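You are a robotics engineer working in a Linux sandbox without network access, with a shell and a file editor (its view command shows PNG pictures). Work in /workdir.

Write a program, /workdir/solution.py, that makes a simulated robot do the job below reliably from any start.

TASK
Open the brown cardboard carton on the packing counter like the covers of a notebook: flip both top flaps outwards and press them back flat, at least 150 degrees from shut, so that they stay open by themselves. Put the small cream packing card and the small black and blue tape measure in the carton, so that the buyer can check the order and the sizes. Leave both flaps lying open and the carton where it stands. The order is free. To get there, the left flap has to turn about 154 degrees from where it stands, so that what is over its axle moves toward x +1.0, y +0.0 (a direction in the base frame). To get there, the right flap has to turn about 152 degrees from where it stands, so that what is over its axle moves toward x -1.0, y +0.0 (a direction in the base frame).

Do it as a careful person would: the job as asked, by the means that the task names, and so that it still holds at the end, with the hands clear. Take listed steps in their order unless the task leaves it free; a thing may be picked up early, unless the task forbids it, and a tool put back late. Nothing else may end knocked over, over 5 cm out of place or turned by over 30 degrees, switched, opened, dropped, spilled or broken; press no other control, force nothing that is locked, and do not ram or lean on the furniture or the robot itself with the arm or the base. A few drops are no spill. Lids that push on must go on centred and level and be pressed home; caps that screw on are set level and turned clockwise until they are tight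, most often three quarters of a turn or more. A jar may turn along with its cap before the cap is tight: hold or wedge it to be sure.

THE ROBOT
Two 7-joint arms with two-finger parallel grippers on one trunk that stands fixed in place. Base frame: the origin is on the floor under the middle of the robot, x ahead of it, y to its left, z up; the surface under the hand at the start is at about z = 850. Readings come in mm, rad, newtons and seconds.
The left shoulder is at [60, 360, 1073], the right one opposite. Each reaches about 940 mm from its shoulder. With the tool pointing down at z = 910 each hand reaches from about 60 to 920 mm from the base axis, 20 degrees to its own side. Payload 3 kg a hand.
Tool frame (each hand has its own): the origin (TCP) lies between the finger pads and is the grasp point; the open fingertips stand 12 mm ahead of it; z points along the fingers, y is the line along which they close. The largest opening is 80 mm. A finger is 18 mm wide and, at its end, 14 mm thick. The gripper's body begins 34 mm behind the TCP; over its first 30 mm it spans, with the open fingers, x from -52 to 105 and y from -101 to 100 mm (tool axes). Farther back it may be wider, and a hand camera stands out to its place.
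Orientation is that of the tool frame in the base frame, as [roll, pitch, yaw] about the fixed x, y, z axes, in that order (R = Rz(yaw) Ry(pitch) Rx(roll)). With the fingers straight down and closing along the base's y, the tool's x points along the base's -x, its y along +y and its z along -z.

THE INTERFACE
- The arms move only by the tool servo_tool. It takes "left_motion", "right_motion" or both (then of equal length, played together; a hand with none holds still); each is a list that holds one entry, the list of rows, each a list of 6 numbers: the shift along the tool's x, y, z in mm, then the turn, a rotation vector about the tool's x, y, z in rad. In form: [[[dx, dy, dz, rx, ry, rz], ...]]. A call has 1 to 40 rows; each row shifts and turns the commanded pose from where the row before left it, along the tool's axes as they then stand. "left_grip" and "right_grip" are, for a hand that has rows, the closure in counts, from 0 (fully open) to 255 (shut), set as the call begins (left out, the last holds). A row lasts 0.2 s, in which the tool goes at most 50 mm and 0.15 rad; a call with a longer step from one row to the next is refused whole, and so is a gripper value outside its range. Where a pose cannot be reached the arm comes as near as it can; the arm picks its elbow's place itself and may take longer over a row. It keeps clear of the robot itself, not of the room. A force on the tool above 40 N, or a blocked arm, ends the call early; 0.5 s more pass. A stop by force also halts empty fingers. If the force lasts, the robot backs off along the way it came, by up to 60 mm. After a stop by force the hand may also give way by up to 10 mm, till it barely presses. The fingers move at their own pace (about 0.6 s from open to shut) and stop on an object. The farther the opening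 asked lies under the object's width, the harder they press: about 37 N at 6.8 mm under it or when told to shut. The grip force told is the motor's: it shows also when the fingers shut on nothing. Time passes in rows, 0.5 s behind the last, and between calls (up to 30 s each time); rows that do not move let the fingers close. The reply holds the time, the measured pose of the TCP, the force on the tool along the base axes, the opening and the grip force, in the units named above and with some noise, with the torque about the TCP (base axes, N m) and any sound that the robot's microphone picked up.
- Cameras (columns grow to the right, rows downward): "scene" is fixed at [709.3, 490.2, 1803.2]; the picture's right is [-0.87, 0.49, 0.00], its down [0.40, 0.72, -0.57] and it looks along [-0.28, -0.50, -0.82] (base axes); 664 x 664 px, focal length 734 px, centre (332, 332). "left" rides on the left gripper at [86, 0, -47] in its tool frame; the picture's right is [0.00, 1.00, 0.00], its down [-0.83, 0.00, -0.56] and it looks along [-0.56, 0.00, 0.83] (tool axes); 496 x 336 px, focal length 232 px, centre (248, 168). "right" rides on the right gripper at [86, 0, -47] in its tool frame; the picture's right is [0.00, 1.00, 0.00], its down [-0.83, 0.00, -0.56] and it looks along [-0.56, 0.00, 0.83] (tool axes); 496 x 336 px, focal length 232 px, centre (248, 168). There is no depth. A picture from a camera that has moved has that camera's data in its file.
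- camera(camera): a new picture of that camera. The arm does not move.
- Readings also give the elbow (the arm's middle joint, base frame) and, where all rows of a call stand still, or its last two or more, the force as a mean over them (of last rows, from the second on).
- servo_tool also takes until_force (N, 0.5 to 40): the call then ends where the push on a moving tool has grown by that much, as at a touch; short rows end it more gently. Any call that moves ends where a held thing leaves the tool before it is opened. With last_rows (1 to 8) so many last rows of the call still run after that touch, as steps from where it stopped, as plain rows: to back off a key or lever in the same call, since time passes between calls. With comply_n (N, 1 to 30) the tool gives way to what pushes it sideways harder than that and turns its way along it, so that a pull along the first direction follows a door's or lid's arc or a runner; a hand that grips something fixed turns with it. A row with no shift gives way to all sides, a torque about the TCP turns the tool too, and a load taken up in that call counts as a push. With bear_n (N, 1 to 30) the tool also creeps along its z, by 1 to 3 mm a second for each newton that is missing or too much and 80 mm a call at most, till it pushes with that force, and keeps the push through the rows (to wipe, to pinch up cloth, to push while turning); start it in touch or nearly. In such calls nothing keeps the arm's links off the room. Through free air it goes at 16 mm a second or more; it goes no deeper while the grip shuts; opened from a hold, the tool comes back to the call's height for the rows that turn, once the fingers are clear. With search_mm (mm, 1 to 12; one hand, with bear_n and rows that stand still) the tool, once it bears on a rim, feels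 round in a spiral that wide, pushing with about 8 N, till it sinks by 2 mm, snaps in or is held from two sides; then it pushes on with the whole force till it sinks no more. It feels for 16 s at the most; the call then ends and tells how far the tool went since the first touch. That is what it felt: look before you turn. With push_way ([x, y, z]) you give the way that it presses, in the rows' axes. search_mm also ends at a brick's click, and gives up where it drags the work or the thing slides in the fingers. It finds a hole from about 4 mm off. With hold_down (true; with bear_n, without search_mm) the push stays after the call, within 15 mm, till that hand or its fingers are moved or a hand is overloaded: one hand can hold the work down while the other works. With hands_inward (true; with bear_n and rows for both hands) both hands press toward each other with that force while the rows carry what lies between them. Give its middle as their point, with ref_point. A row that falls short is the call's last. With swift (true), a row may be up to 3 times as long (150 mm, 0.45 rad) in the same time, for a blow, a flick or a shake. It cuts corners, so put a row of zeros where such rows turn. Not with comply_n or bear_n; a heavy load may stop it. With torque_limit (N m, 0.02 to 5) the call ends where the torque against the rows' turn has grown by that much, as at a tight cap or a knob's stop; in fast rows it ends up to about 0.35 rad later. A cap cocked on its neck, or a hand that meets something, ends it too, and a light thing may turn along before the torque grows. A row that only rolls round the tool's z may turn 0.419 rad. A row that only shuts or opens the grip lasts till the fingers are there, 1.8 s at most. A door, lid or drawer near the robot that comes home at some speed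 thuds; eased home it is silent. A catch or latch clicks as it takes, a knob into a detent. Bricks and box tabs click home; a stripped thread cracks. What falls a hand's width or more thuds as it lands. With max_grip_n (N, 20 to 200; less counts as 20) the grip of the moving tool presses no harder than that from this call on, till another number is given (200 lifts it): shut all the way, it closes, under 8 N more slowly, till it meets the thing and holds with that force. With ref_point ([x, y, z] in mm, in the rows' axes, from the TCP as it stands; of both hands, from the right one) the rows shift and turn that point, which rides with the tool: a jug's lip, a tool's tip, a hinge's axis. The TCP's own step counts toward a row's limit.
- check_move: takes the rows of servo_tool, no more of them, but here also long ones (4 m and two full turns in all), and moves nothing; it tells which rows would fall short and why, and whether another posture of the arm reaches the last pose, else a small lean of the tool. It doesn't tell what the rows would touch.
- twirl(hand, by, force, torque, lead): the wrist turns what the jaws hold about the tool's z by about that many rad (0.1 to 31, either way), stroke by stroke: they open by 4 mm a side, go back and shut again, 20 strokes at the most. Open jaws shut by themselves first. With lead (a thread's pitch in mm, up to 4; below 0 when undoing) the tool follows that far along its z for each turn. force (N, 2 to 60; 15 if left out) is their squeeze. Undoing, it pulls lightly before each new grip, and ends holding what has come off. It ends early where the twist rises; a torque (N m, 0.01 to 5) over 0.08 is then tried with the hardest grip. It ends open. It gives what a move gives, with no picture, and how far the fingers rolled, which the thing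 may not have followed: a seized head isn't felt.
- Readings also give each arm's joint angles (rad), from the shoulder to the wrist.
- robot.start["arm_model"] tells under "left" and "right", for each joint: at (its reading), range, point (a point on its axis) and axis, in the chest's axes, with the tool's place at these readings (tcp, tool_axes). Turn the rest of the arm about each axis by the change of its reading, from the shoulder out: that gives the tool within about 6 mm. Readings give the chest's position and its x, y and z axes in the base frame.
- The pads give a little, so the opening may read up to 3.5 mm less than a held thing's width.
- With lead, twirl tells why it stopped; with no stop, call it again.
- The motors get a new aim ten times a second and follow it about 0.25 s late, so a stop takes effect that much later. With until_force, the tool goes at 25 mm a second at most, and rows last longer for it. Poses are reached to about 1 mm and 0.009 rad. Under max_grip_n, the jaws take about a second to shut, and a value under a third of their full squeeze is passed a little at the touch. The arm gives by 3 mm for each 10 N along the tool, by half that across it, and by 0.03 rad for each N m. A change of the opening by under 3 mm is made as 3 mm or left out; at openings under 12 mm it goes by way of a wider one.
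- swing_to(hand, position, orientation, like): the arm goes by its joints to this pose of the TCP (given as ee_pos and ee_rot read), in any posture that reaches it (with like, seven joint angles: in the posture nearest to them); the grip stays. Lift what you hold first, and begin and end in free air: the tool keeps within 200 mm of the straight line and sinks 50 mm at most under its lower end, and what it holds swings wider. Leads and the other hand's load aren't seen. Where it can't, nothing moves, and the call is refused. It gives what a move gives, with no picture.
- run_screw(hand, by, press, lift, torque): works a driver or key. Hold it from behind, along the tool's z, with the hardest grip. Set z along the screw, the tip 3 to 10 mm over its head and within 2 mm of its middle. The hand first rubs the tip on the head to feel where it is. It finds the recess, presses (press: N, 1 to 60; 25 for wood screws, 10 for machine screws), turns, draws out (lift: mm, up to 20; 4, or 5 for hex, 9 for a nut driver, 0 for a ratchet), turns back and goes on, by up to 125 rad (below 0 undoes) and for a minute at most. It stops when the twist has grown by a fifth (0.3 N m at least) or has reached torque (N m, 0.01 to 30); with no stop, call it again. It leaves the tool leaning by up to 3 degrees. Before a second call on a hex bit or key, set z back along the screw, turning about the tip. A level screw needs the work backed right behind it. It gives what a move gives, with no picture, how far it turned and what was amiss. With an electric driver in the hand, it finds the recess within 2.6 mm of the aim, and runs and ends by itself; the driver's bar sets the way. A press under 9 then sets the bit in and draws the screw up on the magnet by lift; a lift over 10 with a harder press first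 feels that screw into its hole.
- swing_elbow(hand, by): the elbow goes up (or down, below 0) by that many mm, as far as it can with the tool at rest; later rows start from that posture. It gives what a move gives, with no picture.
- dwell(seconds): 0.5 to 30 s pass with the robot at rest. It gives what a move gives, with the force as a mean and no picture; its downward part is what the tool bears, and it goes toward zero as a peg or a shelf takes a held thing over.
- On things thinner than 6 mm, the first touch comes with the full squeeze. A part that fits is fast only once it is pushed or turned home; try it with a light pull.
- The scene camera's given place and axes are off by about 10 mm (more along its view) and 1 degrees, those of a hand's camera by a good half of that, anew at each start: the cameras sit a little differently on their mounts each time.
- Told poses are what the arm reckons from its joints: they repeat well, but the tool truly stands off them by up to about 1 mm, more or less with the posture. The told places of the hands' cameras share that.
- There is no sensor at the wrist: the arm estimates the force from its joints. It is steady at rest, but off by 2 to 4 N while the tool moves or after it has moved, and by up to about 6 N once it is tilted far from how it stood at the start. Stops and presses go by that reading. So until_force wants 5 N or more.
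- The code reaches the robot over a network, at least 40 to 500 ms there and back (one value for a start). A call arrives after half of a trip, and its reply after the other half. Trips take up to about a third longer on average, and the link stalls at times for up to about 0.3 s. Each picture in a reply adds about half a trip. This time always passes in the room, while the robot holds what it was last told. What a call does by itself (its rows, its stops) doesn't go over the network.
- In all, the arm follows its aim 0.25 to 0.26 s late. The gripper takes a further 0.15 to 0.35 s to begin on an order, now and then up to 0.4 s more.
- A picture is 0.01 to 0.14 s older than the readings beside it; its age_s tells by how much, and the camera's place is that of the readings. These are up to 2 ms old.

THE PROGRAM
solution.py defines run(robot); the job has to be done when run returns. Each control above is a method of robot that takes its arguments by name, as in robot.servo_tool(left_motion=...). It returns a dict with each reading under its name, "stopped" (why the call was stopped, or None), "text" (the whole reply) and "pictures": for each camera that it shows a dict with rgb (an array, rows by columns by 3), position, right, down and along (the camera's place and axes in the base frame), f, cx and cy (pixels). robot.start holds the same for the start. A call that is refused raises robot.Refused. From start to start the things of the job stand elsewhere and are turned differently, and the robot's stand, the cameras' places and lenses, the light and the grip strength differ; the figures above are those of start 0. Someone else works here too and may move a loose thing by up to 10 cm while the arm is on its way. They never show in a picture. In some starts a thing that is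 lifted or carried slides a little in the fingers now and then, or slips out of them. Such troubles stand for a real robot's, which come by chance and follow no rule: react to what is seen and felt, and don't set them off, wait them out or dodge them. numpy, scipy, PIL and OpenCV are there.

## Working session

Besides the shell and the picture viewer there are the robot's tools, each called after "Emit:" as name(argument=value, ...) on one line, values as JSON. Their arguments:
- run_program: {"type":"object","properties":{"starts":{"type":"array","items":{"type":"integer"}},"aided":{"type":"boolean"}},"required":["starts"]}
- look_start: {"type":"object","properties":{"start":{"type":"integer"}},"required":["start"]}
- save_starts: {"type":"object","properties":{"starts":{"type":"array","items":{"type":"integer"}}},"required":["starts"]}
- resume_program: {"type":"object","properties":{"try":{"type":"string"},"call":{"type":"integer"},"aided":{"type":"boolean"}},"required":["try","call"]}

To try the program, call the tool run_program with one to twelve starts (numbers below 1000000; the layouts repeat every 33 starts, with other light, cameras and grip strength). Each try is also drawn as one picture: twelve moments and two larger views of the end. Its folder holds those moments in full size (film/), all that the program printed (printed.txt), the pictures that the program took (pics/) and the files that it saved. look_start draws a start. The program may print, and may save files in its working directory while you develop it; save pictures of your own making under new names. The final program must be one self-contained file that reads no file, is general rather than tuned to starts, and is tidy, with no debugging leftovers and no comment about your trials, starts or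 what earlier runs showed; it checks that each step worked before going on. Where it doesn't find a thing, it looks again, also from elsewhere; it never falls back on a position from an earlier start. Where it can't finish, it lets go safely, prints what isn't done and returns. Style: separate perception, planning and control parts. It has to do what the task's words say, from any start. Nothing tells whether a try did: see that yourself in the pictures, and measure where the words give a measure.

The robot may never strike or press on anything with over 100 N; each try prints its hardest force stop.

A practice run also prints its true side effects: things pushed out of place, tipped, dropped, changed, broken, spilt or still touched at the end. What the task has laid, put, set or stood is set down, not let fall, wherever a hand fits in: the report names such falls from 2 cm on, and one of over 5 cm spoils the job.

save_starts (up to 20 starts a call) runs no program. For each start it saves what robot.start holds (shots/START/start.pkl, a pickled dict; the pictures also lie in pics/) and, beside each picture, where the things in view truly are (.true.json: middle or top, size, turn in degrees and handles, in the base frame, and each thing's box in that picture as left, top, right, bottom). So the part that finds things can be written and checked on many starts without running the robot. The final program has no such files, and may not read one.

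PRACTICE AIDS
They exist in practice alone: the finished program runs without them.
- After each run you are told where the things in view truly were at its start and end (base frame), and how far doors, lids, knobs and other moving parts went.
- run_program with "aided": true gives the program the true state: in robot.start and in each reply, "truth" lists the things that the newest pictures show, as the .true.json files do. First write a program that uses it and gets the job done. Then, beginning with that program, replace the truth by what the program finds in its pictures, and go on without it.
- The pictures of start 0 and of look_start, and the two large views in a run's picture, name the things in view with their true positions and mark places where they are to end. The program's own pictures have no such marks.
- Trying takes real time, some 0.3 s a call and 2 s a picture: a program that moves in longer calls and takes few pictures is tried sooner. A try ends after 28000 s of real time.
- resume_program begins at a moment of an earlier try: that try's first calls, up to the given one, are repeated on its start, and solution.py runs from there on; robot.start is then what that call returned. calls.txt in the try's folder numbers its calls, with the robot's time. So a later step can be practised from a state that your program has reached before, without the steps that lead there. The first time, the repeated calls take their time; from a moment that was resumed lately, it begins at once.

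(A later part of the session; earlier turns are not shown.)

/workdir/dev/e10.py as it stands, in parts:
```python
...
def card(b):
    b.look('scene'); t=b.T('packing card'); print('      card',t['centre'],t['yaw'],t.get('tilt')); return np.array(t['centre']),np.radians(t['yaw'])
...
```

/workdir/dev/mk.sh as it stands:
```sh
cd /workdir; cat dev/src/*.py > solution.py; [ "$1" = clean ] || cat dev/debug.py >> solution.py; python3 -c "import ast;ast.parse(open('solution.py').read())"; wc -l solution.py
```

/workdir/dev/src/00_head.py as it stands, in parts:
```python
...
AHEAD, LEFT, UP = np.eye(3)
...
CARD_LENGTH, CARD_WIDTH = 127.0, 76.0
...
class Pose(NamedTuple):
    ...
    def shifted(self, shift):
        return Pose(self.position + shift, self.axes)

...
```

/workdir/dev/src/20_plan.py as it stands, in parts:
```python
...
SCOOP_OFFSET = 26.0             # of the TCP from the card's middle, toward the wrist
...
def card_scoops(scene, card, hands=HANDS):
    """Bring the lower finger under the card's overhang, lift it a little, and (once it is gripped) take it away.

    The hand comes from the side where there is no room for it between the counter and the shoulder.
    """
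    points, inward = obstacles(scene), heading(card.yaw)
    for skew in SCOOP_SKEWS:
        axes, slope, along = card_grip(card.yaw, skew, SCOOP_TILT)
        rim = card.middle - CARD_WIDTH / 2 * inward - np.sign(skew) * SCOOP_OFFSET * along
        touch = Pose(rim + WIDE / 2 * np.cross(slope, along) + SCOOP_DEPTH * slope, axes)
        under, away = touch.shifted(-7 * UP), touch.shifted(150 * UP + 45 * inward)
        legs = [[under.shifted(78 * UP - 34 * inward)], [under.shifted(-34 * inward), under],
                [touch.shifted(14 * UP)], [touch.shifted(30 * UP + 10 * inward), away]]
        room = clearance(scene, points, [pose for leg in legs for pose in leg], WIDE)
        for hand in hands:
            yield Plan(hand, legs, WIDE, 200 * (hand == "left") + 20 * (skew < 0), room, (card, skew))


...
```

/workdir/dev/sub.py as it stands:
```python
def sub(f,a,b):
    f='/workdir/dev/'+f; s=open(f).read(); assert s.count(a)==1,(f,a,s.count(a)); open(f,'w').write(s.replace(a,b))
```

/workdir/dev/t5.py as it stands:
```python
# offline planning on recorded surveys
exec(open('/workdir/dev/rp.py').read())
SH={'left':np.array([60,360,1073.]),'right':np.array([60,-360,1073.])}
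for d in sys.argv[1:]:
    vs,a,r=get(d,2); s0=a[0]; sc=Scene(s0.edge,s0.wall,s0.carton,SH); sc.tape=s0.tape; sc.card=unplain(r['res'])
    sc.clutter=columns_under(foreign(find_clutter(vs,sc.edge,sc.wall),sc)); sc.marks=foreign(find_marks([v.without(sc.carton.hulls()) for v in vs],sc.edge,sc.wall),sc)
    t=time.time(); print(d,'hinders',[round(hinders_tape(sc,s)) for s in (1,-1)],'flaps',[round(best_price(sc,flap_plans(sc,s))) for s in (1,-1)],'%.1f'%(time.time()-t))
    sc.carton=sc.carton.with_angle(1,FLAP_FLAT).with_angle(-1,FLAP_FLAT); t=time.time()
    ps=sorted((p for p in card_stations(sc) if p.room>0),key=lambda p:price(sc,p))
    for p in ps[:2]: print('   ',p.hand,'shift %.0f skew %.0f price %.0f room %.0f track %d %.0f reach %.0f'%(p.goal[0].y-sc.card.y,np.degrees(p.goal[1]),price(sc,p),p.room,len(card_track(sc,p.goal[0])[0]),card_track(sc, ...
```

```bash
cd /workdir/dev; sed -i "s/sc.tape=s0.tape/sc.tape=unplain(recs(d)[1]['res'])/" t5.py;  python3 t5.py 018_start{0,2,8,19,23,29}
```

```text
018_start0 hinders [0, 0] flaps [47, 9] 0.3
    right shift 72 skew -40 price 121 room 10 track 1 30 reach 207 0.7s
    right shift 54 skew -46 price 121 room 6 track 1 30 reach 212 0.7s
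018_start2 hinders [0, -28] flaps [48, 6] 0.3
    right shift -90 skew 46 price 192 room 6 track 2 1 reach 217 0.7s
    left shift 0 skew -30 price 220 room 23 track 1 30 reach 531 0.7s
018_start8 hinders [0, 0] flaps [20, 29] 0.3
    right shift 198 skew -30 price 60 room 23 track 1 30 reach 245 0.7s
    right shift 216 skew -30 price 63 room 23 track 1 30 reach 263 0.7s
018_start19 hinders [0, 0] flaps [117, 78] 0.3
    right shift 90 skew -30 price 41 room 23 track 1 30 reach 243 0.7s
    right shift 108 skew -30 price 42 room 23 track 1 30 reach 257 0.7s
018_start23 hinders [0, 978] flaps [36, 83] 0.3
    right shift -18 skew 30 price 4 room 23 track 1 30 reach 246 0.7s
    right shift -36 skew 30 price 7 room 23 track 1 29 reach 257 0.7s
018_start29 hinders [74, 0] flaps [53, 6] 0.3
    right shift -90 skew 46 price 195 room 6 track 2 1 reach 217 0.7s
    left shift 0 skew -30 price 220 room 23 track 1 30 reach 527 0.7s
```

```bash
cd /workdir/dev; python3 - <<'E'
from sub import sub
sub('src/20_plan.py','''        rim = card.middle - CARD_WIDTH / 2 * inward - np.sign(skew) * SCOOP_OFFSET * along
''','''        aside = -np.sign(skew) * along
        rim = card.middle - CARD_WIDTH / 2 * inward + SCOOP_OFFSET * aside
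''')
sub('src/20_plan.py','''        under, away = touch.shifted(-7 * UP), touch.shifted(150 * UP + 45 * inward)
        legs = [[under.shifted(78 * UP - 34 * inward)], [under.shifted(-34 * inward), under],
                [touch.shifted(14 * UP)], [touch.shifted(30 * UP + 10 * inward), away]]
''','''        under, back = touch.shifted(-7 * UP), 15 * aside - 34 * inward
        legs = [[under.shifted(back + 70 * UP + 15 * aside)], [under.shifted(back), under], [touch.shifted(14 * UP)],
                [touch.shifted(30 * UP + 10 * inward), touch.shifted(150 * UP + 70 * inward + 15 * aside)]]
''')
E
sh mk.sh; python3 t5.py 018_start{0,2,29}
```

```text
1508 solution.py
018_start0 hinders [0, 0] flaps [47, 9] 0.5
    right shift 36 skew -46 price 118 room 6 track 1 30 reach 212 0.7s
    right shift 108 skew -30 price 119 room 9 track 1 30 reach 215 0.7s
018_start2 hinders [0, -28] flaps [48, 6] 0.3
    right shift -72 skew 46 price 120 room 6 track 2 8 reach 215 0.6s
    right shift -90 skew 46 price 169 room 6 track 2 1 reach 232 0.7s
018_start29 hinders [74, 0] flaps [53, 6] 0.3
    right shift -72 skew 46 price 140 room 6 track 1 7 reach 205 0.7s
    right shift -90 skew 46 price 186 room 6 track 2 1 reach 222 0.8s
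```

Emit:
run_program(starts=[1,2,4,6,15,19,23,25,29], aided=true)

```text
start 1: the program ran to its end; ended at 270 s after 223 calls; force stops 0; side effects: none; picture: runs/020_start1/film.png
truly, at the start (base frame, mm): left flap middle [599.0, 110.0, 952.0], turned to 10.8 degrees (shut 0.0, open 170.0); right flap middle [475.0, 102.0, 954.0], turned to 12.9 degrees (shut 0.0, open 170.0); packing card middle [410.0, -320.0, 850.0], turned -90.0 degrees; unsealed red-marked Brivenn t-shirt carton middle [537.0, 106.0, 895.0], turned -176.0 degrees; tape measure middle [332.0, 260.0, 883.0], turned 47.0 degrees; bagged t-shirt middle [535.0, 104.0, 917.0]; bagged t-shirt middle [536.0, 107.0, 892.0]; lid middle [800.0, 200.0, 1060.0], turned -90.0 degrees; rubber stamp middle [580.0, -230.0, 889.0], turned -90.0 degrees; water bottle middle [800.0, 200.0, 956.0], turned -90.0 degrees
truly, at the end (base frame, mm): left flap middle [711.0, 115.0, 952.0], turned to 168.5 degrees (shut 0.0, open 170.0); right flap middle [361.0, 97.0, 955.0], turned to 166.3 degrees (shut 0.0, open 170.0); packing card middle [310.0, -239.0, 850.0], turned -89.0 degrees; unsealed red-marked Brivenn t-shirt carton middle [536.0, 106.0, 895.0], turned -177.0 degrees; tape measure middle [591.0, 190.0, 961.0], turned 93.0 degrees; rubber stamp middle [580.0, -230.0, 889.0], turned -90.0 degrees
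truly, parts that move: left flap turns from 0 (shut) to 170 (open) degrees: 10.8 at the start, 10.8 to 168.5 on the way, 168.5 at the end; right flap turns from 0 (shut) to 170 (open) degrees: 12.9 at the start, 0.1 to 166.3 on the way, 166.3 at the end; cash box key turns from 0 (shut) to 90 (open) degrees: 0 at the start, 0 to 0 on the way, 0 at the end; cash box lid turns from 0 (shut) to 105 (open) degrees: -0 at the start, -0 to -0 on the way, -0 at the end; iron heat dial turns from 0 (shut) to 270 (open) degrees: 0 at the start, 0 to 0 on the way, 0 at the end; top packing counter drawer slides from 0 (shut) to 488 (open) mm: 0 at the start, 0 to 0 on the way, 0 at the end
put the card in: the card is not where it was
put the card in: the card is not in sight, or the carton is not open
put the card in: the card is not in sight, or the carton is not open
put the card in: the card is not in sight, or the carton is not open
put the card in: the card is not in sight, or the carton is not open
Not done: put the card in

start 2: the program ran to its end; ended at 234 s after 178 calls; force stops 0; side effects: none; picture: runs/020_start2/film.png
truly, at the start (base frame, mm): left flap middle [582.0, 50.0, 952.0], turned to 10.8 degrees (shut 0.0, open 170.0); right flap middle [458.0, 50.0, 954.0], turned to 12.9 degrees (shut 0.0, open 170.0); packing card middle [410.0, -370.0, 850.0], turned -90.0 degrees; unsealed red-marked Brivenn t-shirt carton middle [520.0, 50.0, 895.0], turned -180.0 degrees; tape measure middle [469.0, 274.0, 883.0], turned 171.0 degrees; rubber stamp middle [580.0, -280.0, 889.0], turned -90.0 degrees; ink pad middle [760.0, -270.0, 858.0], turned -90.0 degrees; lid middle [800.0, 150.0, 1060.0], turned -90.0 degrees; bagged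 t-shirt middle [518.0, 48.0, 917.0]; tape dispenser middle [810.0, -70.0, 886.0], turned -90.0 degrees; bagged t-shirt middle [519.0, 51.0, 892.0]; bagged t-shirt middle [520.0, 53.0, 867.0]; cash box lid middle [741.0, -510.0, 913.0], turned to -0.0 degrees (shut 0.0, open 105.0)
truly, at the end (base frame, mm): left flap middle [580.0, 50.0, 943.0], turned to 1.8 degrees (shut 0.0, open 170.0); right flap middle [344.0, 50.0, 955.0], turned to 166.1 degrees (shut 0.0, open 170.0); packing card middle [410.0, -370.0, 850.0], turned -90.0 degrees; unsealed red-marked Brivenn t-shirt carton middle [519.0, 50.0, 895.0], turned -180.0 degrees; tape measure middle [469.0, 274.0, 883.0], turned 171.0 degrees; rubber stamp middle [580.0, -280.0, 889.0], turned -90.0 degrees
truly, parts that move: left flap turns from 0 (shut) to 170 (open) degrees: 10.8 at the start, 1.8 to 10.8 on the way, 1.8 at the end; right flap turns from 0 (shut) to 170 (open) degrees: 12.9 at the start, 12.9 to 166.1 on the way, 166.1 at the end; cash box lid turns from 0 (shut) to 105 (open) degrees: -0 at the start, -0 to -0 on the way, -0 at the end; cash box key turns from 0 (shut) to 90 (open) degrees: 0 at the start, 0 to 0 on the way, 0 at the end; top packing counter drawer slides from 0 (shut) to 488 (open) mm: 0 at the start, 0 to 0 on the way, 0 at the end
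open the far flap: the carton is not where it was
open the far flap: the carton is not where it was
open the far flap: the carton is not where it was
open the far flap: the carton is not where it was
open the far flap: the carton is not where it was
put the tape measure in: the tape measure is not where it was
put the tape measure in: the tape measure is not where it was
put the tape measure in: the tape measure is not where it was
put the tape measure in: the tape measure is not where it was
put the tape measure in: the tape measure is not where it was
put the card in: the card is not in sight, or the carton is not open
put the card in: the card is not in sight, or the carton is not open
put the card in: the card is not in sight, or the carton is not open
put the card in: the card is not in sight, or the carton is not open
put the card in: the card is not in sight, or the carton is not open
Not done: open the far flap, put the tape measure in, put the card in

start 4: the program ran to its end; ended at 244 s after 165 calls; force stops 0; side effects: none; picture: runs/020_start4/film.png
truly, at the start (base frame, mm): left flap middle [596.0, 57.0, 952.0], turned to 10.8 degrees (shut 0.0, open 170.0); right flap middle [472.0, 63.0, 954.0], turned to 12.9 degrees (shut 0.0, open 170.0); packing card middle [410.0, -420.0, 850.0], turned -90.0 degrees; unsealed red-marked Brivenn t-shirt carton middle [534.0, 60.0, 895.0], turned 177.0 degrees; tape measure middle [344.0, 210.0, 883.0], turned 18.0 degrees; lid middle [800.0, 100.0, 1060.0], turned -90.0 degrees; iron plug middle [885.0, 440.0, 1050.0], turned -90.0 degrees; pen pot middle [810.0, 360.0, 899.0], turned -90.0 degrees; tumbler middle [800.0, 220.0, 896.0], turned -90.0 degrees; water bottle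 middle [800.0, 100.0, 956.0], turned -90.0 degrees; bagged t-shirt middle [532.0, 58.0, 917.0]; iron cord middle [824.0, 474.0, 901.0]; bagged t-shirt middle [533.0, 61.0, 892.0]; rubber stamp middle [580.0, -330.0, 889.0], turned -90.0 degrees; bagged t-shirt middle [534.0, 63.0, 867.0]
truly, at the end (base frame, mm): left flap middle [710.0, 51.0, 954.0], turned to 166.5 degrees (shut 0.0, open 170.0); right flap middle [475.0, 63.0, 941.0], turned to -0.0 degrees (shut 0.0, open 170.0); packing card middle [410.0, -420.0, 850.0], turned -90.0 degrees; unsealed red-marked Brivenn t-shirt carton middle [535.0, 60.0, 895.0], turned 177.0 degrees; tape measure middle [347.0, 130.0, 866.0], turned 16.0 degrees; rubber stamp middle [580.0, -330.0, 889.0], turned -90.0 degrees
truly, parts that move: left flap turns from 0 (shut) to 170 (open) degrees: 10.8 at the start, 10.8 to 166.5 on the way, 166.5 at the end; right flap turns from 0 (shut) to 170 (open) degrees: 12.9 at the start, -0 to 12.9 on the way, -0 at the end; cash box key turns from 0 (shut) to 90 (open) degrees: 0 at the start, 0 to 0 on the way, 0 at the end; cash box lid turns from 0 (shut) to 105 (open) degrees: -0 at the start, -0 to -0 on the way, -0 at the end; iron heat dial turns from 0 (shut) to 270 (open) degrees: 0 at the start, 0 to 0 on the way, 0 at the end; top packing counter drawer slides from 0 (shut) to 488 (open) mm: 0 at the start, 0 to 0 on the way, 0 at the end
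put the tape measure in: the tape measure is not where it was
put the tape measure in: stopped in row 4 (left hand): the held thing left the tool; the commanded pose is now the measured one
put the tape measure in: the tape measure is not where it was
put the tape measure in: the tape measure is not where it was
put the tape measure in: the tape measure is not where it was
open the near flap: the carton is not where it was
open the near flap: the carton is not where it was
open the near flap: the carton is not where it was
open the near flap: the carton is not where it was
open the near flap: the carton is not where it was
put the card in: the card is not in sight, or the carton is not open
put the card in: the card is not in sight, or the carton is not open
put the card in: the card is not in sight, or the carton is not open
put the card in: the card is not in sight, or the carton is not open
put the card in: the card is not in sight, or the carton is not open
Not done: put the tape measure in, open the near flap, put the card in

start 6: the program ran to its end; ended at 188 s after 139 calls; force stops 0; side effects: none; picture: runs/020_start6/film.png
truly, at the start (base frame, mm): left flap middle [645.0, 139.0, 952.0], turned to 10.8 degrees (shut 0.0, open 170.0); right flap middle [615.0, 19.0, 954.0], turned to 12.9 degrees (shut 0.0, open 170.0); packing card middle [510.0, -370.0, 850.0], turned -90.0 degrees; unsealed red-marked Brivenn t-shirt carton middle [630.0, 79.0, 895.0], turned -104.0 degrees; tape measure middle [633.0, 372.0, 883.0], turned 65.0 degrees; rubber stamp middle [680.0, -280.0, 889.0], turned -90.0 degrees; bagged t-shirt middle [631.0, 77.0, 917.0]; bagged t-shirt middle [629.0, 79.0, 892.0]
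truly, at the end (base frame, mm): left flap middle [645.0, 137.0, 943.0], turned to 1.9 degrees (shut 0.0, open 170.0); right flap middle [587.0, -92.0, 953.0], turned to 167.5 degrees (shut 0.0, open 170.0); packing card middle [510.0, -370.0, 850.0], turned -90.0 degrees; unsealed red-marked Brivenn t-shirt carton middle [630.0, 78.0, 895.0], turned -104.0 degrees; tape measure middle [514.0, 49.0, 962.0], turned 76.0 degrees; rubber stamp middle [680.0, -280.0, 889.0], turned -90.0 degrees
truly, parts that move: left flap turns from 0 (shut) to 170 (open) degrees: 10.8 at the start, 1.9 to 10.8 on the way, 1.9 at the end; right flap turns from 0 (shut) to 170 (open) degrees: 12.9 at the start, 12.9 to 167.5 on the way, 167.5 at the end; cash box key turns from 0 (shut) to 90 (open) degrees: 0 at the start, 0 to 0 on the way, 0 at the end; top packing counter drawer slides from 0 (shut) to 488 (open) mm: 0 at the start, 0 to 0 on the way, 0 at the end; iron heat dial turns from 0 (shut) to 270 (open) degrees: 0 at the start, 0 to 0 on the way, 0 at the end
open the far flap: it has been moved
open the far flap: it has been moved
open the far flap: it has been moved
open the far flap: it has been moved
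open the far flap: it has been moved
put the card in: the card is not in sight, or the carton is not open
put the card in: the card is not in sight, or the carton is not open
put the card in: the card is not in sight, or the carton is not open
put the card in: the card is not in sight, or the carton is not open
put the card in: the card is not in sight, or the carton is not open
Not done: open the far flap, put the card in

start 15: the program ran to its end; ended at 172 s after 124 calls; force stops 0; side effects: none; picture: runs/020_start15/film.png
truly, at the start (base frame, mm): left flap middle [532.0, -50.0, 952.0], turned to 10.8 degrees (shut 0.0, open 170.0); right flap middle [408.0, -50.0, 954.0], turned to 12.9 degrees (shut 0.0, open 170.0); packing card middle [360.0, -470.0, 850.0], turned -90.0 degrees; unsealed red-marked Brivenn t-shirt carton middle [470.0, -50.0, 895.0], turned -180.0 degrees; tape measure middle [401.0, 195.0, 883.0], turned -120.0 degrees; lid middle [750.0, 50.0, 1060.0], turned -90.0 degrees; water bottle middle [750.0, 50.0, 956.0], turned -90.0 degrees; bagged t-shirt middle [468.0, -52.0, 917.0]; bagged t-shirt middle [469.0, -49.0, 892.0]; rubber stamp middle [530.0, -380.0, 889.0], turned -90.0 degrees; tumbler middle [750.0, 170.0, 896.0], turned -90.0 degrees; bagged t-shirt middle [470.0, -47.0, 867.0]; ink pad middle [710.0, -370.0, 858.0], turned -90.0 degrees; iron plug middle [835.0, 390.0, 1050.0], turned -90.0 degrees; pen pot middle [760.0, 310.0, 899.0], turned -90.0 degrees; cash box lid middle [691.0, -610.0, 913.0], turned to -0.0 degrees (shut 0.0, open 105.0)
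truly, at the end (base frame, mm): left flap middle [647.0, -50.0, 954.0], turned to 166.3 degrees (shut 0.0, open 170.0); right flap middle [412.0, -50.0, 941.0], turned to -0.0 degrees (shut 0.0, open 170.0); packing card middle [360.0, -470.0, 850.0], turned -90.0 degrees; unsealed red-marked Brivenn t-shirt carton middle [472.0, -50.0, 895.0], turned 180.0 degrees; tape measure middle [530.0, 55.0, 961.0], turned 180.0 degrees; rubber stamp middle [530.0, -380.0, 889.0], turned -90.0 degrees
truly, parts that move: left flap turns from 0 (shut) to 170 (open) degrees: 10.8 at the start, 10.8 to 166.3 on the way, 166.3 at the end; right flap turns from 0 (shut) to 170 (open) degrees: 12.9 at the start, 0 to 12.9 on the way, -0 at the end; cash box lid turns from 0 (shut) to 105 (open) degrees: -0 at the start, -0 to -0 on the way, -0 at the end; cash box key turns from 0 (shut) to 90 (open) degrees: 0 at the start, 0 to 0 on the way, 0 at the end; top packing counter drawer slides from 0 (shut) to 488 (open) mm: 0 at the start, 0 to 0 on the way, 0 at the end
open the near flap: the carton is not where it was
open the near flap: the carton is not where it was
open the near flap: the carton is not where it was
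open the near flap: the carton is not where it was
open the near flap: the carton is not where it was
put the card in: the card is not in sight, or the carton is not open
put the card in: the card is not in sight, or the carton is not open
put the card in: the card is not in sight, or the carton is not open
put the card in: the card is not in sight, or the carton is not open
put the card in: the card is not in sight, or the carton is not open
Not done: open the near flap, put the card in

start 19: the program ran to its end; ended at 331 s after 195 calls; force stops 0; side effects: none; picture: runs/020_start19/film.png
truly, at the start (base frame, mm): left flap middle [754.0, 123.0, 952.0], turned to 10.8 degrees (shut 0.0, open 170.0); right flap middle [633.0, 95.0, 954.0], turned to 12.9 degrees (shut 0.0, open 170.0); packing card middle [560.0, -320.0, 850.0], turned -90.0 degrees; unsealed red-marked Brivenn t-shirt carton middle [694.0, 109.0, 895.0], turned -167.0 degrees; tape measure middle [519.0, 441.0, 883.0], turned -16.0 degrees; bagged t-shirt middle [693.0, 107.0, 917.0]; bagged t-shirt middle [693.0, 109.0, 892.0]; bagged t-shirt middle [694.0, 112.0, 867.0]
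truly, at the end (base frame, mm): left flap middle [862.0, 150.0, 953.0], turned to 167.9 degrees (shut 0.0, open 170.0); right flap middle [523.0, 67.0, 955.0], turned to 165.7 degrees (shut 0.0, open 170.0); packing card middle [474.0, -263.0, 850.0], turned -88.0 degrees; unsealed red-marked Brivenn t-shirt carton middle [692.0, 109.0, 895.0], turned -166.0 degrees; tape measure middle [519.0, 441.0, 883.0], turned -16.0 degrees
truly, parts that move: left flap turns from 0 (shut) to 170 (open) degrees: 10.8 at the start, 10.8 to 167.9 on the way, 167.9 at the end; right flap turns from 0 (shut) to 170 (open) degrees: 12.9 at the start, -0 to 165.7 on the way, 165.7 at the end; top packing counter drawer slides from 0 (shut) to 488 (open) mm: 0 at the start, 0 to 0 on the way, 0 at the end; cash box key turns from 0 (shut) to 90 (open) degrees: 0 at the start, 0 to 0 on the way, 0 at the end; cash box lid turns from 0 (shut) to 105 (open) degrees: -0 at the start, -0 to -0 on the way, -0 at the end
put the tape measure in: the tape measure is not where it was
put the tape measure in: the tape measure is not where it was
put the tape measure in: the tape measure is not where it was
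put the tape measure in: the tape measure is not where it was
put the tape measure in: the tape measure is not where it was
put the card in: the card is not where it was
put the card in: the card is not where it was
put the card in: the card is not where it was
put the card in: the card is not where it was
put the card in: the card is not where it was
Not done: put the tape measure in, put the card in

start 23: the program ran to its end; ended at 256 s after 170 calls; force stops 0; side effects: none; picture: runs/020_start23/film.png
truly, at the start (base frame, mm): left flap middle [727.0, -15.0, 952.0], turned to 10.8 degrees (shut 0.0, open 170.0); right flap middle [669.0, 95.0, 954.0], turned to 12.9 degrees (shut 0.0, open 170.0); packing card middle [610.0, -420.0, 850.0], turned -90.0 degrees; unsealed red-marked Brivenn t-shirt carton middle [698.0, 40.0, 895.0], turned 118.0 degrees; tape measure middle [807.0, 304.0, 883.0], turned -58.0 degrees; bagged t-shirt middle [695.0, 41.0, 917.0]; bagged t-shirt middle [698.0, 41.0, 892.0]; bagged t-shirt middle [701.0, 41.0, 867.0]
truly, at the end (base frame, mm): left flap middle [781.0, -117.0, 954.0], turned to 166.5 degrees (shut 0.0, open 170.0); right flap middle [671.0, 91.0, 941.0], turned to -0.0 degrees (shut 0.0, open 170.0); packing card middle [610.0, -420.0, 850.0], turned -90.0 degrees; unsealed red-marked Brivenn t-shirt carton middle [699.0, 38.0, 895.0], turned 118.0 degrees; tape measure middle [807.0, 304.0, 883.0], turned -58.0 degrees
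truly, parts that move: left flap turns from 0 (shut) to 170 (open) degrees: 10.8 at the start, 10.8 to 166.5 on the way, 166.5 at the end; right flap turns from 0 (shut) to 170 (open) degrees: 12.9 at the start, -0 to 12.9 on the way, -0 at the end; top packing counter drawer slides from 0 (shut) to 488 (open) mm: 0 at the start, 0 to 0 on the way, 0 at the end; cash box key turns from 0 (shut) to 90 (open) degrees: 0 at the start, 0 to 0 on the way, 0 at the end
put the tape measure in: the tape measure is not where it was
put the tape measure in: the tape measure is not where it was
put the tape measure in: the tape measure is not where it was
put the tape measure in: the tape measure is not where it was
put the tape measure in: the tape measure is not where it was
open the near flap: the carton is not where it was
open the near flap: the carton is not where it was
open the near flap: it has been moved
open the near flap: it has been moved
open the near flap: the carton is not where it was
put the card in: the card is not in sight, or the carton is not open
put the card in: the card is not in sight, or the carton is not open
put the card in: the card is not in sight, or the carton is not open
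put the card in: the card is not in sight, or the carton is not open
put the card in: the card is not in sight, or the carton is not open
Not done: put the tape measure in, open the near flap, put the card in

start 25: the program ran to its end; ended at 238 s after 169 calls; force stops 0; side effects: none; picture: runs/020_start25/film.png
truly, at the start (base frame, mm): left flap middle [723.0, 22.0, 952.0], turned to 10.8 degrees (shut 0.0, open 170.0); right flap middle [689.0, -98.0, 954.0], turned to 12.9 degrees (shut 0.0, open 170.0); packing card middle [610.0, -420.0, 850.0], turned -90.0 degrees; unsealed red-marked Brivenn t-shirt carton middle [706.0, -38.0, 895.0], turned -106.0 degrees; tape measure middle [812.0, 323.0, 883.0], turned 135.0 degrees; bagged t-shirt middle [707.0, -40.0, 917.0]; bagged t-shirt middle [705.0, -38.0, 892.0]; bagged t-shirt middle [703.0, -37.0, 867.0]; rubber stamp middle [780.0, -330.0, 889.0], turned -90.0 degrees
truly, at the end (base frame, mm): left flap middle [760.0, 137.0, 957.0], turned to 163.6 degrees (shut 0.0, open 170.0); right flap middle [690.0, -88.0, 941.0], turned to -0.0 degrees (shut 0.0, open 170.0); packing card middle [610.0, -420.0, 850.0], turned -90.0 degrees; unsealed red-marked Brivenn t-shirt carton middle [708.0, -30.0, 895.0], turned -107.0 degrees; tape measure middle [812.0, 323.0, 883.0], turned 135.0 degrees
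truly, parts that move: left flap turns from 0 (shut) to 170 (open) degrees: 10.8 at the start, 10.4 to 163.6 on the way, 163.6 at the end; right flap turns from 0 (shut) to 170 (open) degrees: 12.9 at the start, -0 to 12.9 on the way, -0 at the end; top packing counter drawer slides from 0 (shut) to 488 (open) mm: 0 at the start, 0 to 0 on the way, 0 at the end; iron heat dial turns from 0 (shut) to 270 (open) degrees: 0 at the start, 0 to 0 on the way, 0 at the end
open the near flap: the carton is not where it was
open the near flap: the carton is not where it was
open the near flap: the carton is not where it was
open the near flap: the carton is not where it was
open the near flap: the carton is not where it was
put the tape measure in: the tape measure is not where it was
put the tape measure in: the tape measure is not where it was
put the tape measure in: the tape measure is not where it was
put the tape measure in: the tape measure is not where it was
put the tape measure in: the tape measure is not where it was
put the card in: the card is not in sight, or the carton is not open
put the card in: the card is not in sight, or the carton is not open
put the card in: the card is not in sight, or the carton is not open
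put the card in: the card is not in sight, or the carton is not open
put the card in: the card is not in sight, or the carton is not open
Not done: open the near flap, put the tape measure in, put the card in

start 29: the program ran to its end; ended at 166 s after 121 calls; force stops 0; side effects: none; picture: runs/020_start29/film.png
truly, at the start (base frame, mm): left flap middle [510.0, 8.0, 952.0], turned to 10.8 degrees (shut 0.0, open 170.0); right flap middle [387.0, 22.0, 954.0], turned to 12.9 degrees (shut 0.0, open 170.0); packing card middle [360.0, -370.0, 850.0], turned -90.0 degrees; unsealed red-marked Brivenn t-shirt carton middle [449.0, 15.0, 895.0], turned 173.0 degrees; tape measure middle [650.0, 270.0, 883.0], turned 29.0 degrees; lid middle [750.0, 150.0, 1060.0], turned -90.0 degrees; water bottle middle [750.0, 150.0, 956.0], turned -90.0 degrees; rubber stamp middle [530.0, -280.0, 889.0], turned -90.0 degrees; tumbler middle [750.0, 270.0, 896.0], turned -90.0 degrees; bagged t-shirt middle [447.0, 13.0, 917.0]; pen pot middle [760.0, 410.0, 899.0], turned -90.0 degrees; bagged t-shirt middle [448.0, 16.0, 892.0]; ink pad middle [710.0, -270.0, 858.0], turned -90.0 degrees
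truly, at the end (base frame, mm): left flap middle [507.0, 9.0, 942.0], turned to 0.8 degrees (shut 0.0, open 170.0); right flap middle [273.0, 36.0, 954.0], turned to 166.8 degrees (shut 0.0, open 170.0); packing card middle [360.0, -370.0, 850.0], turned -90.0 degrees; unsealed red-marked Brivenn t-shirt carton middle [447.0, 16.0, 895.0], turned 173.0 degrees; tape measure middle [377.0, -83.0, 962.0], turned -7.0 degrees; rubber stamp middle [530.0, -280.0, 889.0], turned -90.0 degrees
truly, parts that move: left flap turns from 0 (shut) to 170 (open) degrees: 10.8 at the start, 0.8 to 10.8 on the way, 0.8 at the end; right flap turns from 0 (shut) to 170 (open) degrees: 12.9 at the start, 12.9 to 166.8 on the way, 166.8 at the end; cash box key turns from 0 (shut) to 90 (open) degrees: 0 at the start, 0 to 0 on the way, 0 at the end; cash box lid turns from 0 (shut) to 105 (open) degrees: -0 at the start, -0 to -0 on the way, -0 at the end; top packing counter drawer slides from 0 (shut) to 488 (open) mm: 0 at the start, 0 to 0 on the way, 0 at the end
open the far flap: the carton is not where it was
open the far flap: the carton is not where it was
open the far flap: the carton is not where it was
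open the far flap: the carton is not where it was
open the far flap: the carton is not where it was
put the card in: the card is not in sight, or the carton is not open
put the card in: the card is not in sight, or the carton is not open
put the card in: the card is not in sight, or the carton is not open
put the card in: the card is not in sight, or the carton is not open
put the card in: the card is not in sight, or the carton is not open
Not done: open the far flap, put the card in
```

```bash
cd /workdir; ls; ls dev dev/src; wc -l dev/src/*; cat dev/src/40_job.py
```

```text
dev
pics
runs
shots
solution.py
start0
dev:
a.png
b.png
debug.py
e1.py
e10.py
e11.py
e2.py
e3.py
e4.py
e5.py
e6.py
e7.py
e8.py
e9.py
k1.py
kin.py
lib.py
ls.py
m0.png
m12.png
m24.png
m36.png
mk.sh
mx.sh
old
rp.py
src
sub.py
summ.py
t1.py
t2.py
t3.py
t4.py
t5.py
vis.py
x0.py
x1.py

dev/src:
00_head.py
10_view.py
11_things.py
12_room.py
20_plan.py
30_control.py
40_job.py
  238 dev/src/00_head.py
  150 dev/src/10_view.py
  217 dev/src/11_things.py
   93 dev/src/12_room.py
  341 dev/src/20_plan.py
  107 dev/src/30_control.py
  277 dev/src/40_job.py
 1423 total
# ======================================================================================
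# The job
# ======================================================================================

TRIES = 5


class Job:
    def __init__(self, robot):
        self.arms, self.scene, self.tries = Arms(robot), None, Counter()
        self.expected = {"tape": None, "card": None}
        self.tape_set_down = False

    def do(self):
        self.survey()
        while steps := [step for step in self.steps_left() if self.tries[step[0]] < TRIES]:
            name, action = steps[0]
            self.tries[name] += 1
            try:
                action()
            except Setback as setback:
                print(f"{name}: {setback}")
            self.stand_back()
            self.take_stock()

    def steps_left(self):
        """What is still to do, in the order to do it: names and actions."""
        scene, carton = self.scene, self.scene.carton
        tape_in = scene.tape and carton.holds(scene.tape) and self.tape_set_down
        hindrance = {side: hinders_tape(scene, side) if scene.tape and not tape_in else 0.0
                     for side in (1, -1) if carton.angle(side) < FLAP_OPEN}
        sides = sorted(hindrance, key=lambda side: (carton.angle(side) < deg(30), hindrance[side]))
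        steps = [(f"open the {'far' if side > 0 else 'near'} flap", lambda side=side: self.open_flap(side))
                 for side in sides]
        if not tape_in:
            early = sides and hindrance[sides[-1]] > 15
            steps.insert(len(steps) - bool(early), ("put the tape measure in", self.put_tape))
        if not (scene.card and carton.holds(scene.card)):
            steps.append(("put the card in", self.put_card))
        return steps

    # ---- Looking

    def views_from(self, pairs):
        views = []
        for goals in pairs:
            self.arms.move_both(goals)
            views += [self.arms.look(hand) for hand in HANDS]
        return views

    def tour(self, x, y, number):
        """Pictures of the whole counter; each number takes them from other places."""
        shift = number * np.array([-20.0, 45.0 * (-1) ** number, -10.0])
        return self.views_from(survey_poses(x, y, shift) + [watch_poses(x, y)])

    def survey(self):
        views = [self.arms.view(hand, self.arms.state) for hand in HANDS] + self.views_from([first_poses()])
        for number in range(3):
            patches = brown_patches(views)
            middle = np.mean([self.arms.pose(hand).position for hand in HANDS], axis=0) + 150 * AHEAD
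            views = views[:4] + self.tour(*(patches[0] if patches else middle)[:2], number)
            self.arms.lenses = calibrate(views)
            counter, carton = find_counter(views), find_carton(views)
            if counter and carton:
                scene = self.scene = Scene(*counter, carton, self.arms.shoulders)
                scene.tape, scene.card = find_tape(views, scene), find_card(views, scene)
                scene.clutter = columns_under(foreign(find_clutter(views, *counter), scene))
                scene.marks = foreign(find_marks([view.without(carton.hulls()) for view in views], *counter), scene)
                return
        raise Setback("the carton and the counter were not found")

    def take_stock(self):
        """Look at the carton from where the hands wait, and further afield if something is missing."""
        scene, views = self.scene, [self.arms.look(hand) for hand in HANDS]
        for number in range(3):
            carton = find_carton(views, scene.carton)
            if carton:
                scene.carton = carton
                scene.tape = find_tape(views, scene, scene.tape or self.expected["tape"]) or scene.tape
                scene.card = find_card(views, scene, scene.card or self.expected["card"]) or scene.card
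            if carton and scene.tape and scene.card or self.tries["look round"] >= 2 * TRIES:
                return
            self.tries["look round"] += 1
            views = self.tour(scene.carton.x, scene.carton.y, number)

    def see_carton(self, hand):
        """Look with this hand's camera, like the two that follow; gives how far the thing is from where it was."""
        before, now = self.scene.carton, find_carton([self.arms.look(hand)], self.scene.carton)
        if now is None:
            raise Setback("the carton is not where it was")
        self.scene.carton = now
        return abs(before.local(now.point(0, 0, 0))[0])

    def see_tape(self, hand):
        before, self.scene.tape = self.scene.tape, find_tape([self.arms.look(hand)], self.scene, self.scene.tape)
        if self.scene.tape is None:
            raise Setback("the tape measure is not where it was")
        return np.linalg.norm(self.scene.tape.middle - before.middle)

    def see_card(self, hand):
        before, self.scene.card = self.scene.card, find_card([self.arms.look(hand)], self.scene, self.scene.card)
        if self.scene.card is None:
            raise Setback("the card is not where it was")
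        return np.linalg.norm(self.scene.card.middle - before.middle)

    def make_sure(self, see, hand):
        """A last look before the fingers touch."""
        if see(hand) > 9:
            raise Setback("it has been moved")

    # ---- Getting about

    def choose(self, plans, load=None):
        """The best of these plans that the arm can follow, and the way to its start."""
        arms = self.arms
        for plan in ranked(self.scene, plans, {hand: arms.pose(hand) for hand in HANDS})[:30]:
            opening = plan.opening if load is None else arms.opening(plan.hand)
            for route in routes(self.scene, arms.pose(plan.hand), plan.start, opening, load):
                if arms.can_follow(plan.hand, route + plan.path[1:]):
                    return plan, route
        raise Setback("there is no room for the hand, or no arm reaches")

    def approach(self, plans, see):
        """Go to the start of the best plan and look from there, till what is seen leaves the plan as it is."""
        plan, route = self.choose(plans())
        for _ in range(4):
            hand = plan.hand
            self.arms.move(hand, route, opening=plan.opening)
            see(hand)
            plan, route = self.choose(plan for plan in plans() if plan.hand == hand)
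            if self.arms.pose(hand).distance(plan.start) < 25:
                self.arms.move(hand, route, SLOW, plan.opening)
                return plan
        raise Setback("things keep moving")

    def stand_back(self):
        """Take both hands up and aside, to where they watch the carton."""
        arms = self.arms
        for hand, goal in watch_poses(self.scene.carton.x, self.scene.carton.y).items():
            for _ in range(3):
                if arms.pose(hand).distance(goal) < 40:
                    break
                try:
                    if arms.pose(hand).position[2] < 1000:
                        self.back_out(hand)
                    ways = routes(self.scene, arms.pose(hand), goal, arms.opening(hand))
                    route = next((way for way in ways if arms.can_follow(hand, way)), None)
                    if route:
                        arms.move(hand, route)
                    else:
                        arms.move(hand, [arms.pose(hand).shifted(max(0, 1200 - arms.pose(hand).position[2]) * UP)])
                        arms.swing(hand, goal)
                except Setback as setback:
                    print(f"stand back: {setback}")
            if arms.opening(hand) > 5:
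                arms.grip(hand, SHUT)

    def back_out(self, hand):
        pose = self.arms.pose(hand)
        clear = pose.shifted(-20 * pose.axes[:, 2])
        self.arms.move(hand, [clear, clear.shifted(60 * UP)], SLOW)

    # ---- The steps

    def open_flap(self, side):
        plan = self.approach(lambda: flap_plans(self.scene, side), self.see_carton)
        _, near, dip, hook, swing, flat, away = plan.legs
        arms, hand = self.arms, plan.hand
        arms.move(hand, near)
        self.make_sure(self.see_carton, hand)
        arms.move(hand, dip, GENTLE, until_force=GUARD)
        arms.move(hand, hook, GENTLE)
        arms.move(hand, swing, 18.0)
        arms.move(hand, flat, GENTLE)
        self.scene.carton = self.scene.carton.with_angle(side, FLAP_FLAT)
        arms.move(hand, away)

    def put_tape(self):
        scene, arms = self.scene, self.arms
        if scene.tape is None or max(scene.carton.angle(-1), scene.carton.angle(1)) < deg(120):
            raise Setback("the tape measure is not in sight, or the carton is shut")
        pick = self.approach(lambda: tape_grasps(scene), self.see_tape)
        hand, tape, grasp = pick.hand, scene.tape, pick.legs[1][0]
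        arms.move(hand, [grasp], SLOW, until_force=GUARD)
        self.make_sure(self.see_tape, hand)
        scene.tape, self.expected["tape"] = None, tape
        try:
            arms.grip(hand, SHUT)
            self.check_tape(hand)
            arms.move(hand, [grasp.shifted(12 * UP), pick.start], SLOW)
            place, route = self.choose(tape_places(scene, pick, tape), grasp.local(tape.hull()))
            arms.move(hand, route, 30.0)
            self.check_tape(hand)
            self.expected["tape"] = place.goal
            arms.set_down(hand, place.legs[1][0])
        except Setback:
            self.put_back(pick, grasp, arms.opening(hand) > 20 and arms.opening(hand) < pick.opening - 4)
            raise
        self.check_tape(hand)
        arms.grip(hand, pick.opening)
        self.tape_set_down = True
        arms.move(hand, place.legs[2], SLOW)

    def check_tape(self, hand):
        if self.arms.opening(hand) < TAPE_THICKNESS - 10:
            raise Setback("the tape measure is not in the fingers")

    def put_back(self, pick, pose, holding):
        """Let go safely: set what the hand still holds down where it was taken from."""
        arms, hand = self.arms, pick.hand
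        if holding and arms.pose(hand).distance(pose) > 6:
            arms.move(hand, next(routes(self.scene, arms.pose(hand), pose.shifted(60 * UP), WIDE), [pick.start]))
            arms.set_down(hand, pose)
        arms.grip(hand, pick.opening)

    def put_card(self):
        scene, arms = self.scene, self.arms
        if scene.card is None or min(scene.carton.angle(-1), scene.carton.angle(1)) < deg(120):
            raise Setback("the card is not in sight, or the carton is not open")
        pick = self.slide_card()
        hand, (card, skew) = pick.hand, pick.goal
        _, under, lift, away = pick.legs
        scene.card = None
        self.expected["card"] = card
        arms.move(hand, under, 8.0, until_force=GUARD)
        arms.move(hand, lift, GENTLE)
        arms.grip(hand, SHUT)
        try:
            arms.move(hand, away, 25.0)
            place, route = self.choose(card_places(scene, hand, skew), held_card(skew))
            arms.move(hand, route, 30.0)
        except Setback:
            self.put_back(pick, lift[0], True)
            raise
        self.expected["card"] = place.goal
        if not card_in_fingers(arms.look(hand)):
            raise Setback("the card is not in the fingers")
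        _, down, out, leave = place.legs
        arms.move(hand, [down[0].shifted(10 * UP)], SLOW)
        arms.feel(hand, [down[0].shifted(-5 * UP)], 1.0, until_force=5)
        arms.move(hand, [arms.pose(hand).shifted(2 * UP)], 1.0)
        arms.grip(hand, WIDE)
        arms.move(hand, out, GENTLE)
        arms.move(hand, leave)

    def slide_card(self):
        """Slide the card till it overhangs the counter's edge; gives the plan to scoop it up, begun."""
        scene, arms = self.scene, self.arms
        station, _ = self.choose(card_stations(scene))
        hand, goal = station.hand, station.goal[0]
        for _ in range(8):
            card = scene.card
            if -3 < card.x - goal.x < 4 and abs(card.y - goal.y) < 8 and abs(card.yaw) < deg(5):
                pick, route = self.choose(card_scoops(scene, card, [hand]))
                arms.move(hand, route, opening=WIDE)
                self.make_sure(self.see_card, hand)
                return pick
            stroke = self.approach(lambda: card_strokes(scene, goal, hand), self.see_card)
            _, (touch,), slide, away = stroke.legs
            arms.move(hand, [touch.shifted(15 * UP)], 25.0)
            arms.move(hand, [touch], GENTLE)
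            self.make_sure(self.see_card, hand)
            arms.drag(hand, touch, slide, 7.0)
            arms.move(hand, [slide[-1].shifted(6 * UP)] + away, 25.0)
            scene.card = stroke.goal
            self.see_card(hand)
        raise Setback("the card does not slide to the edge")


def run(robot):
    job = Job(robot)
    try:
        job.do()
    except Setback as setback:
        print(f"Stopped: {setback}")
    left = [name for name, _ in job.steps_left()] if job.scene else ["all of the job"]
    print("Not done: " + ", ".join(left) if left else "Done.")
```

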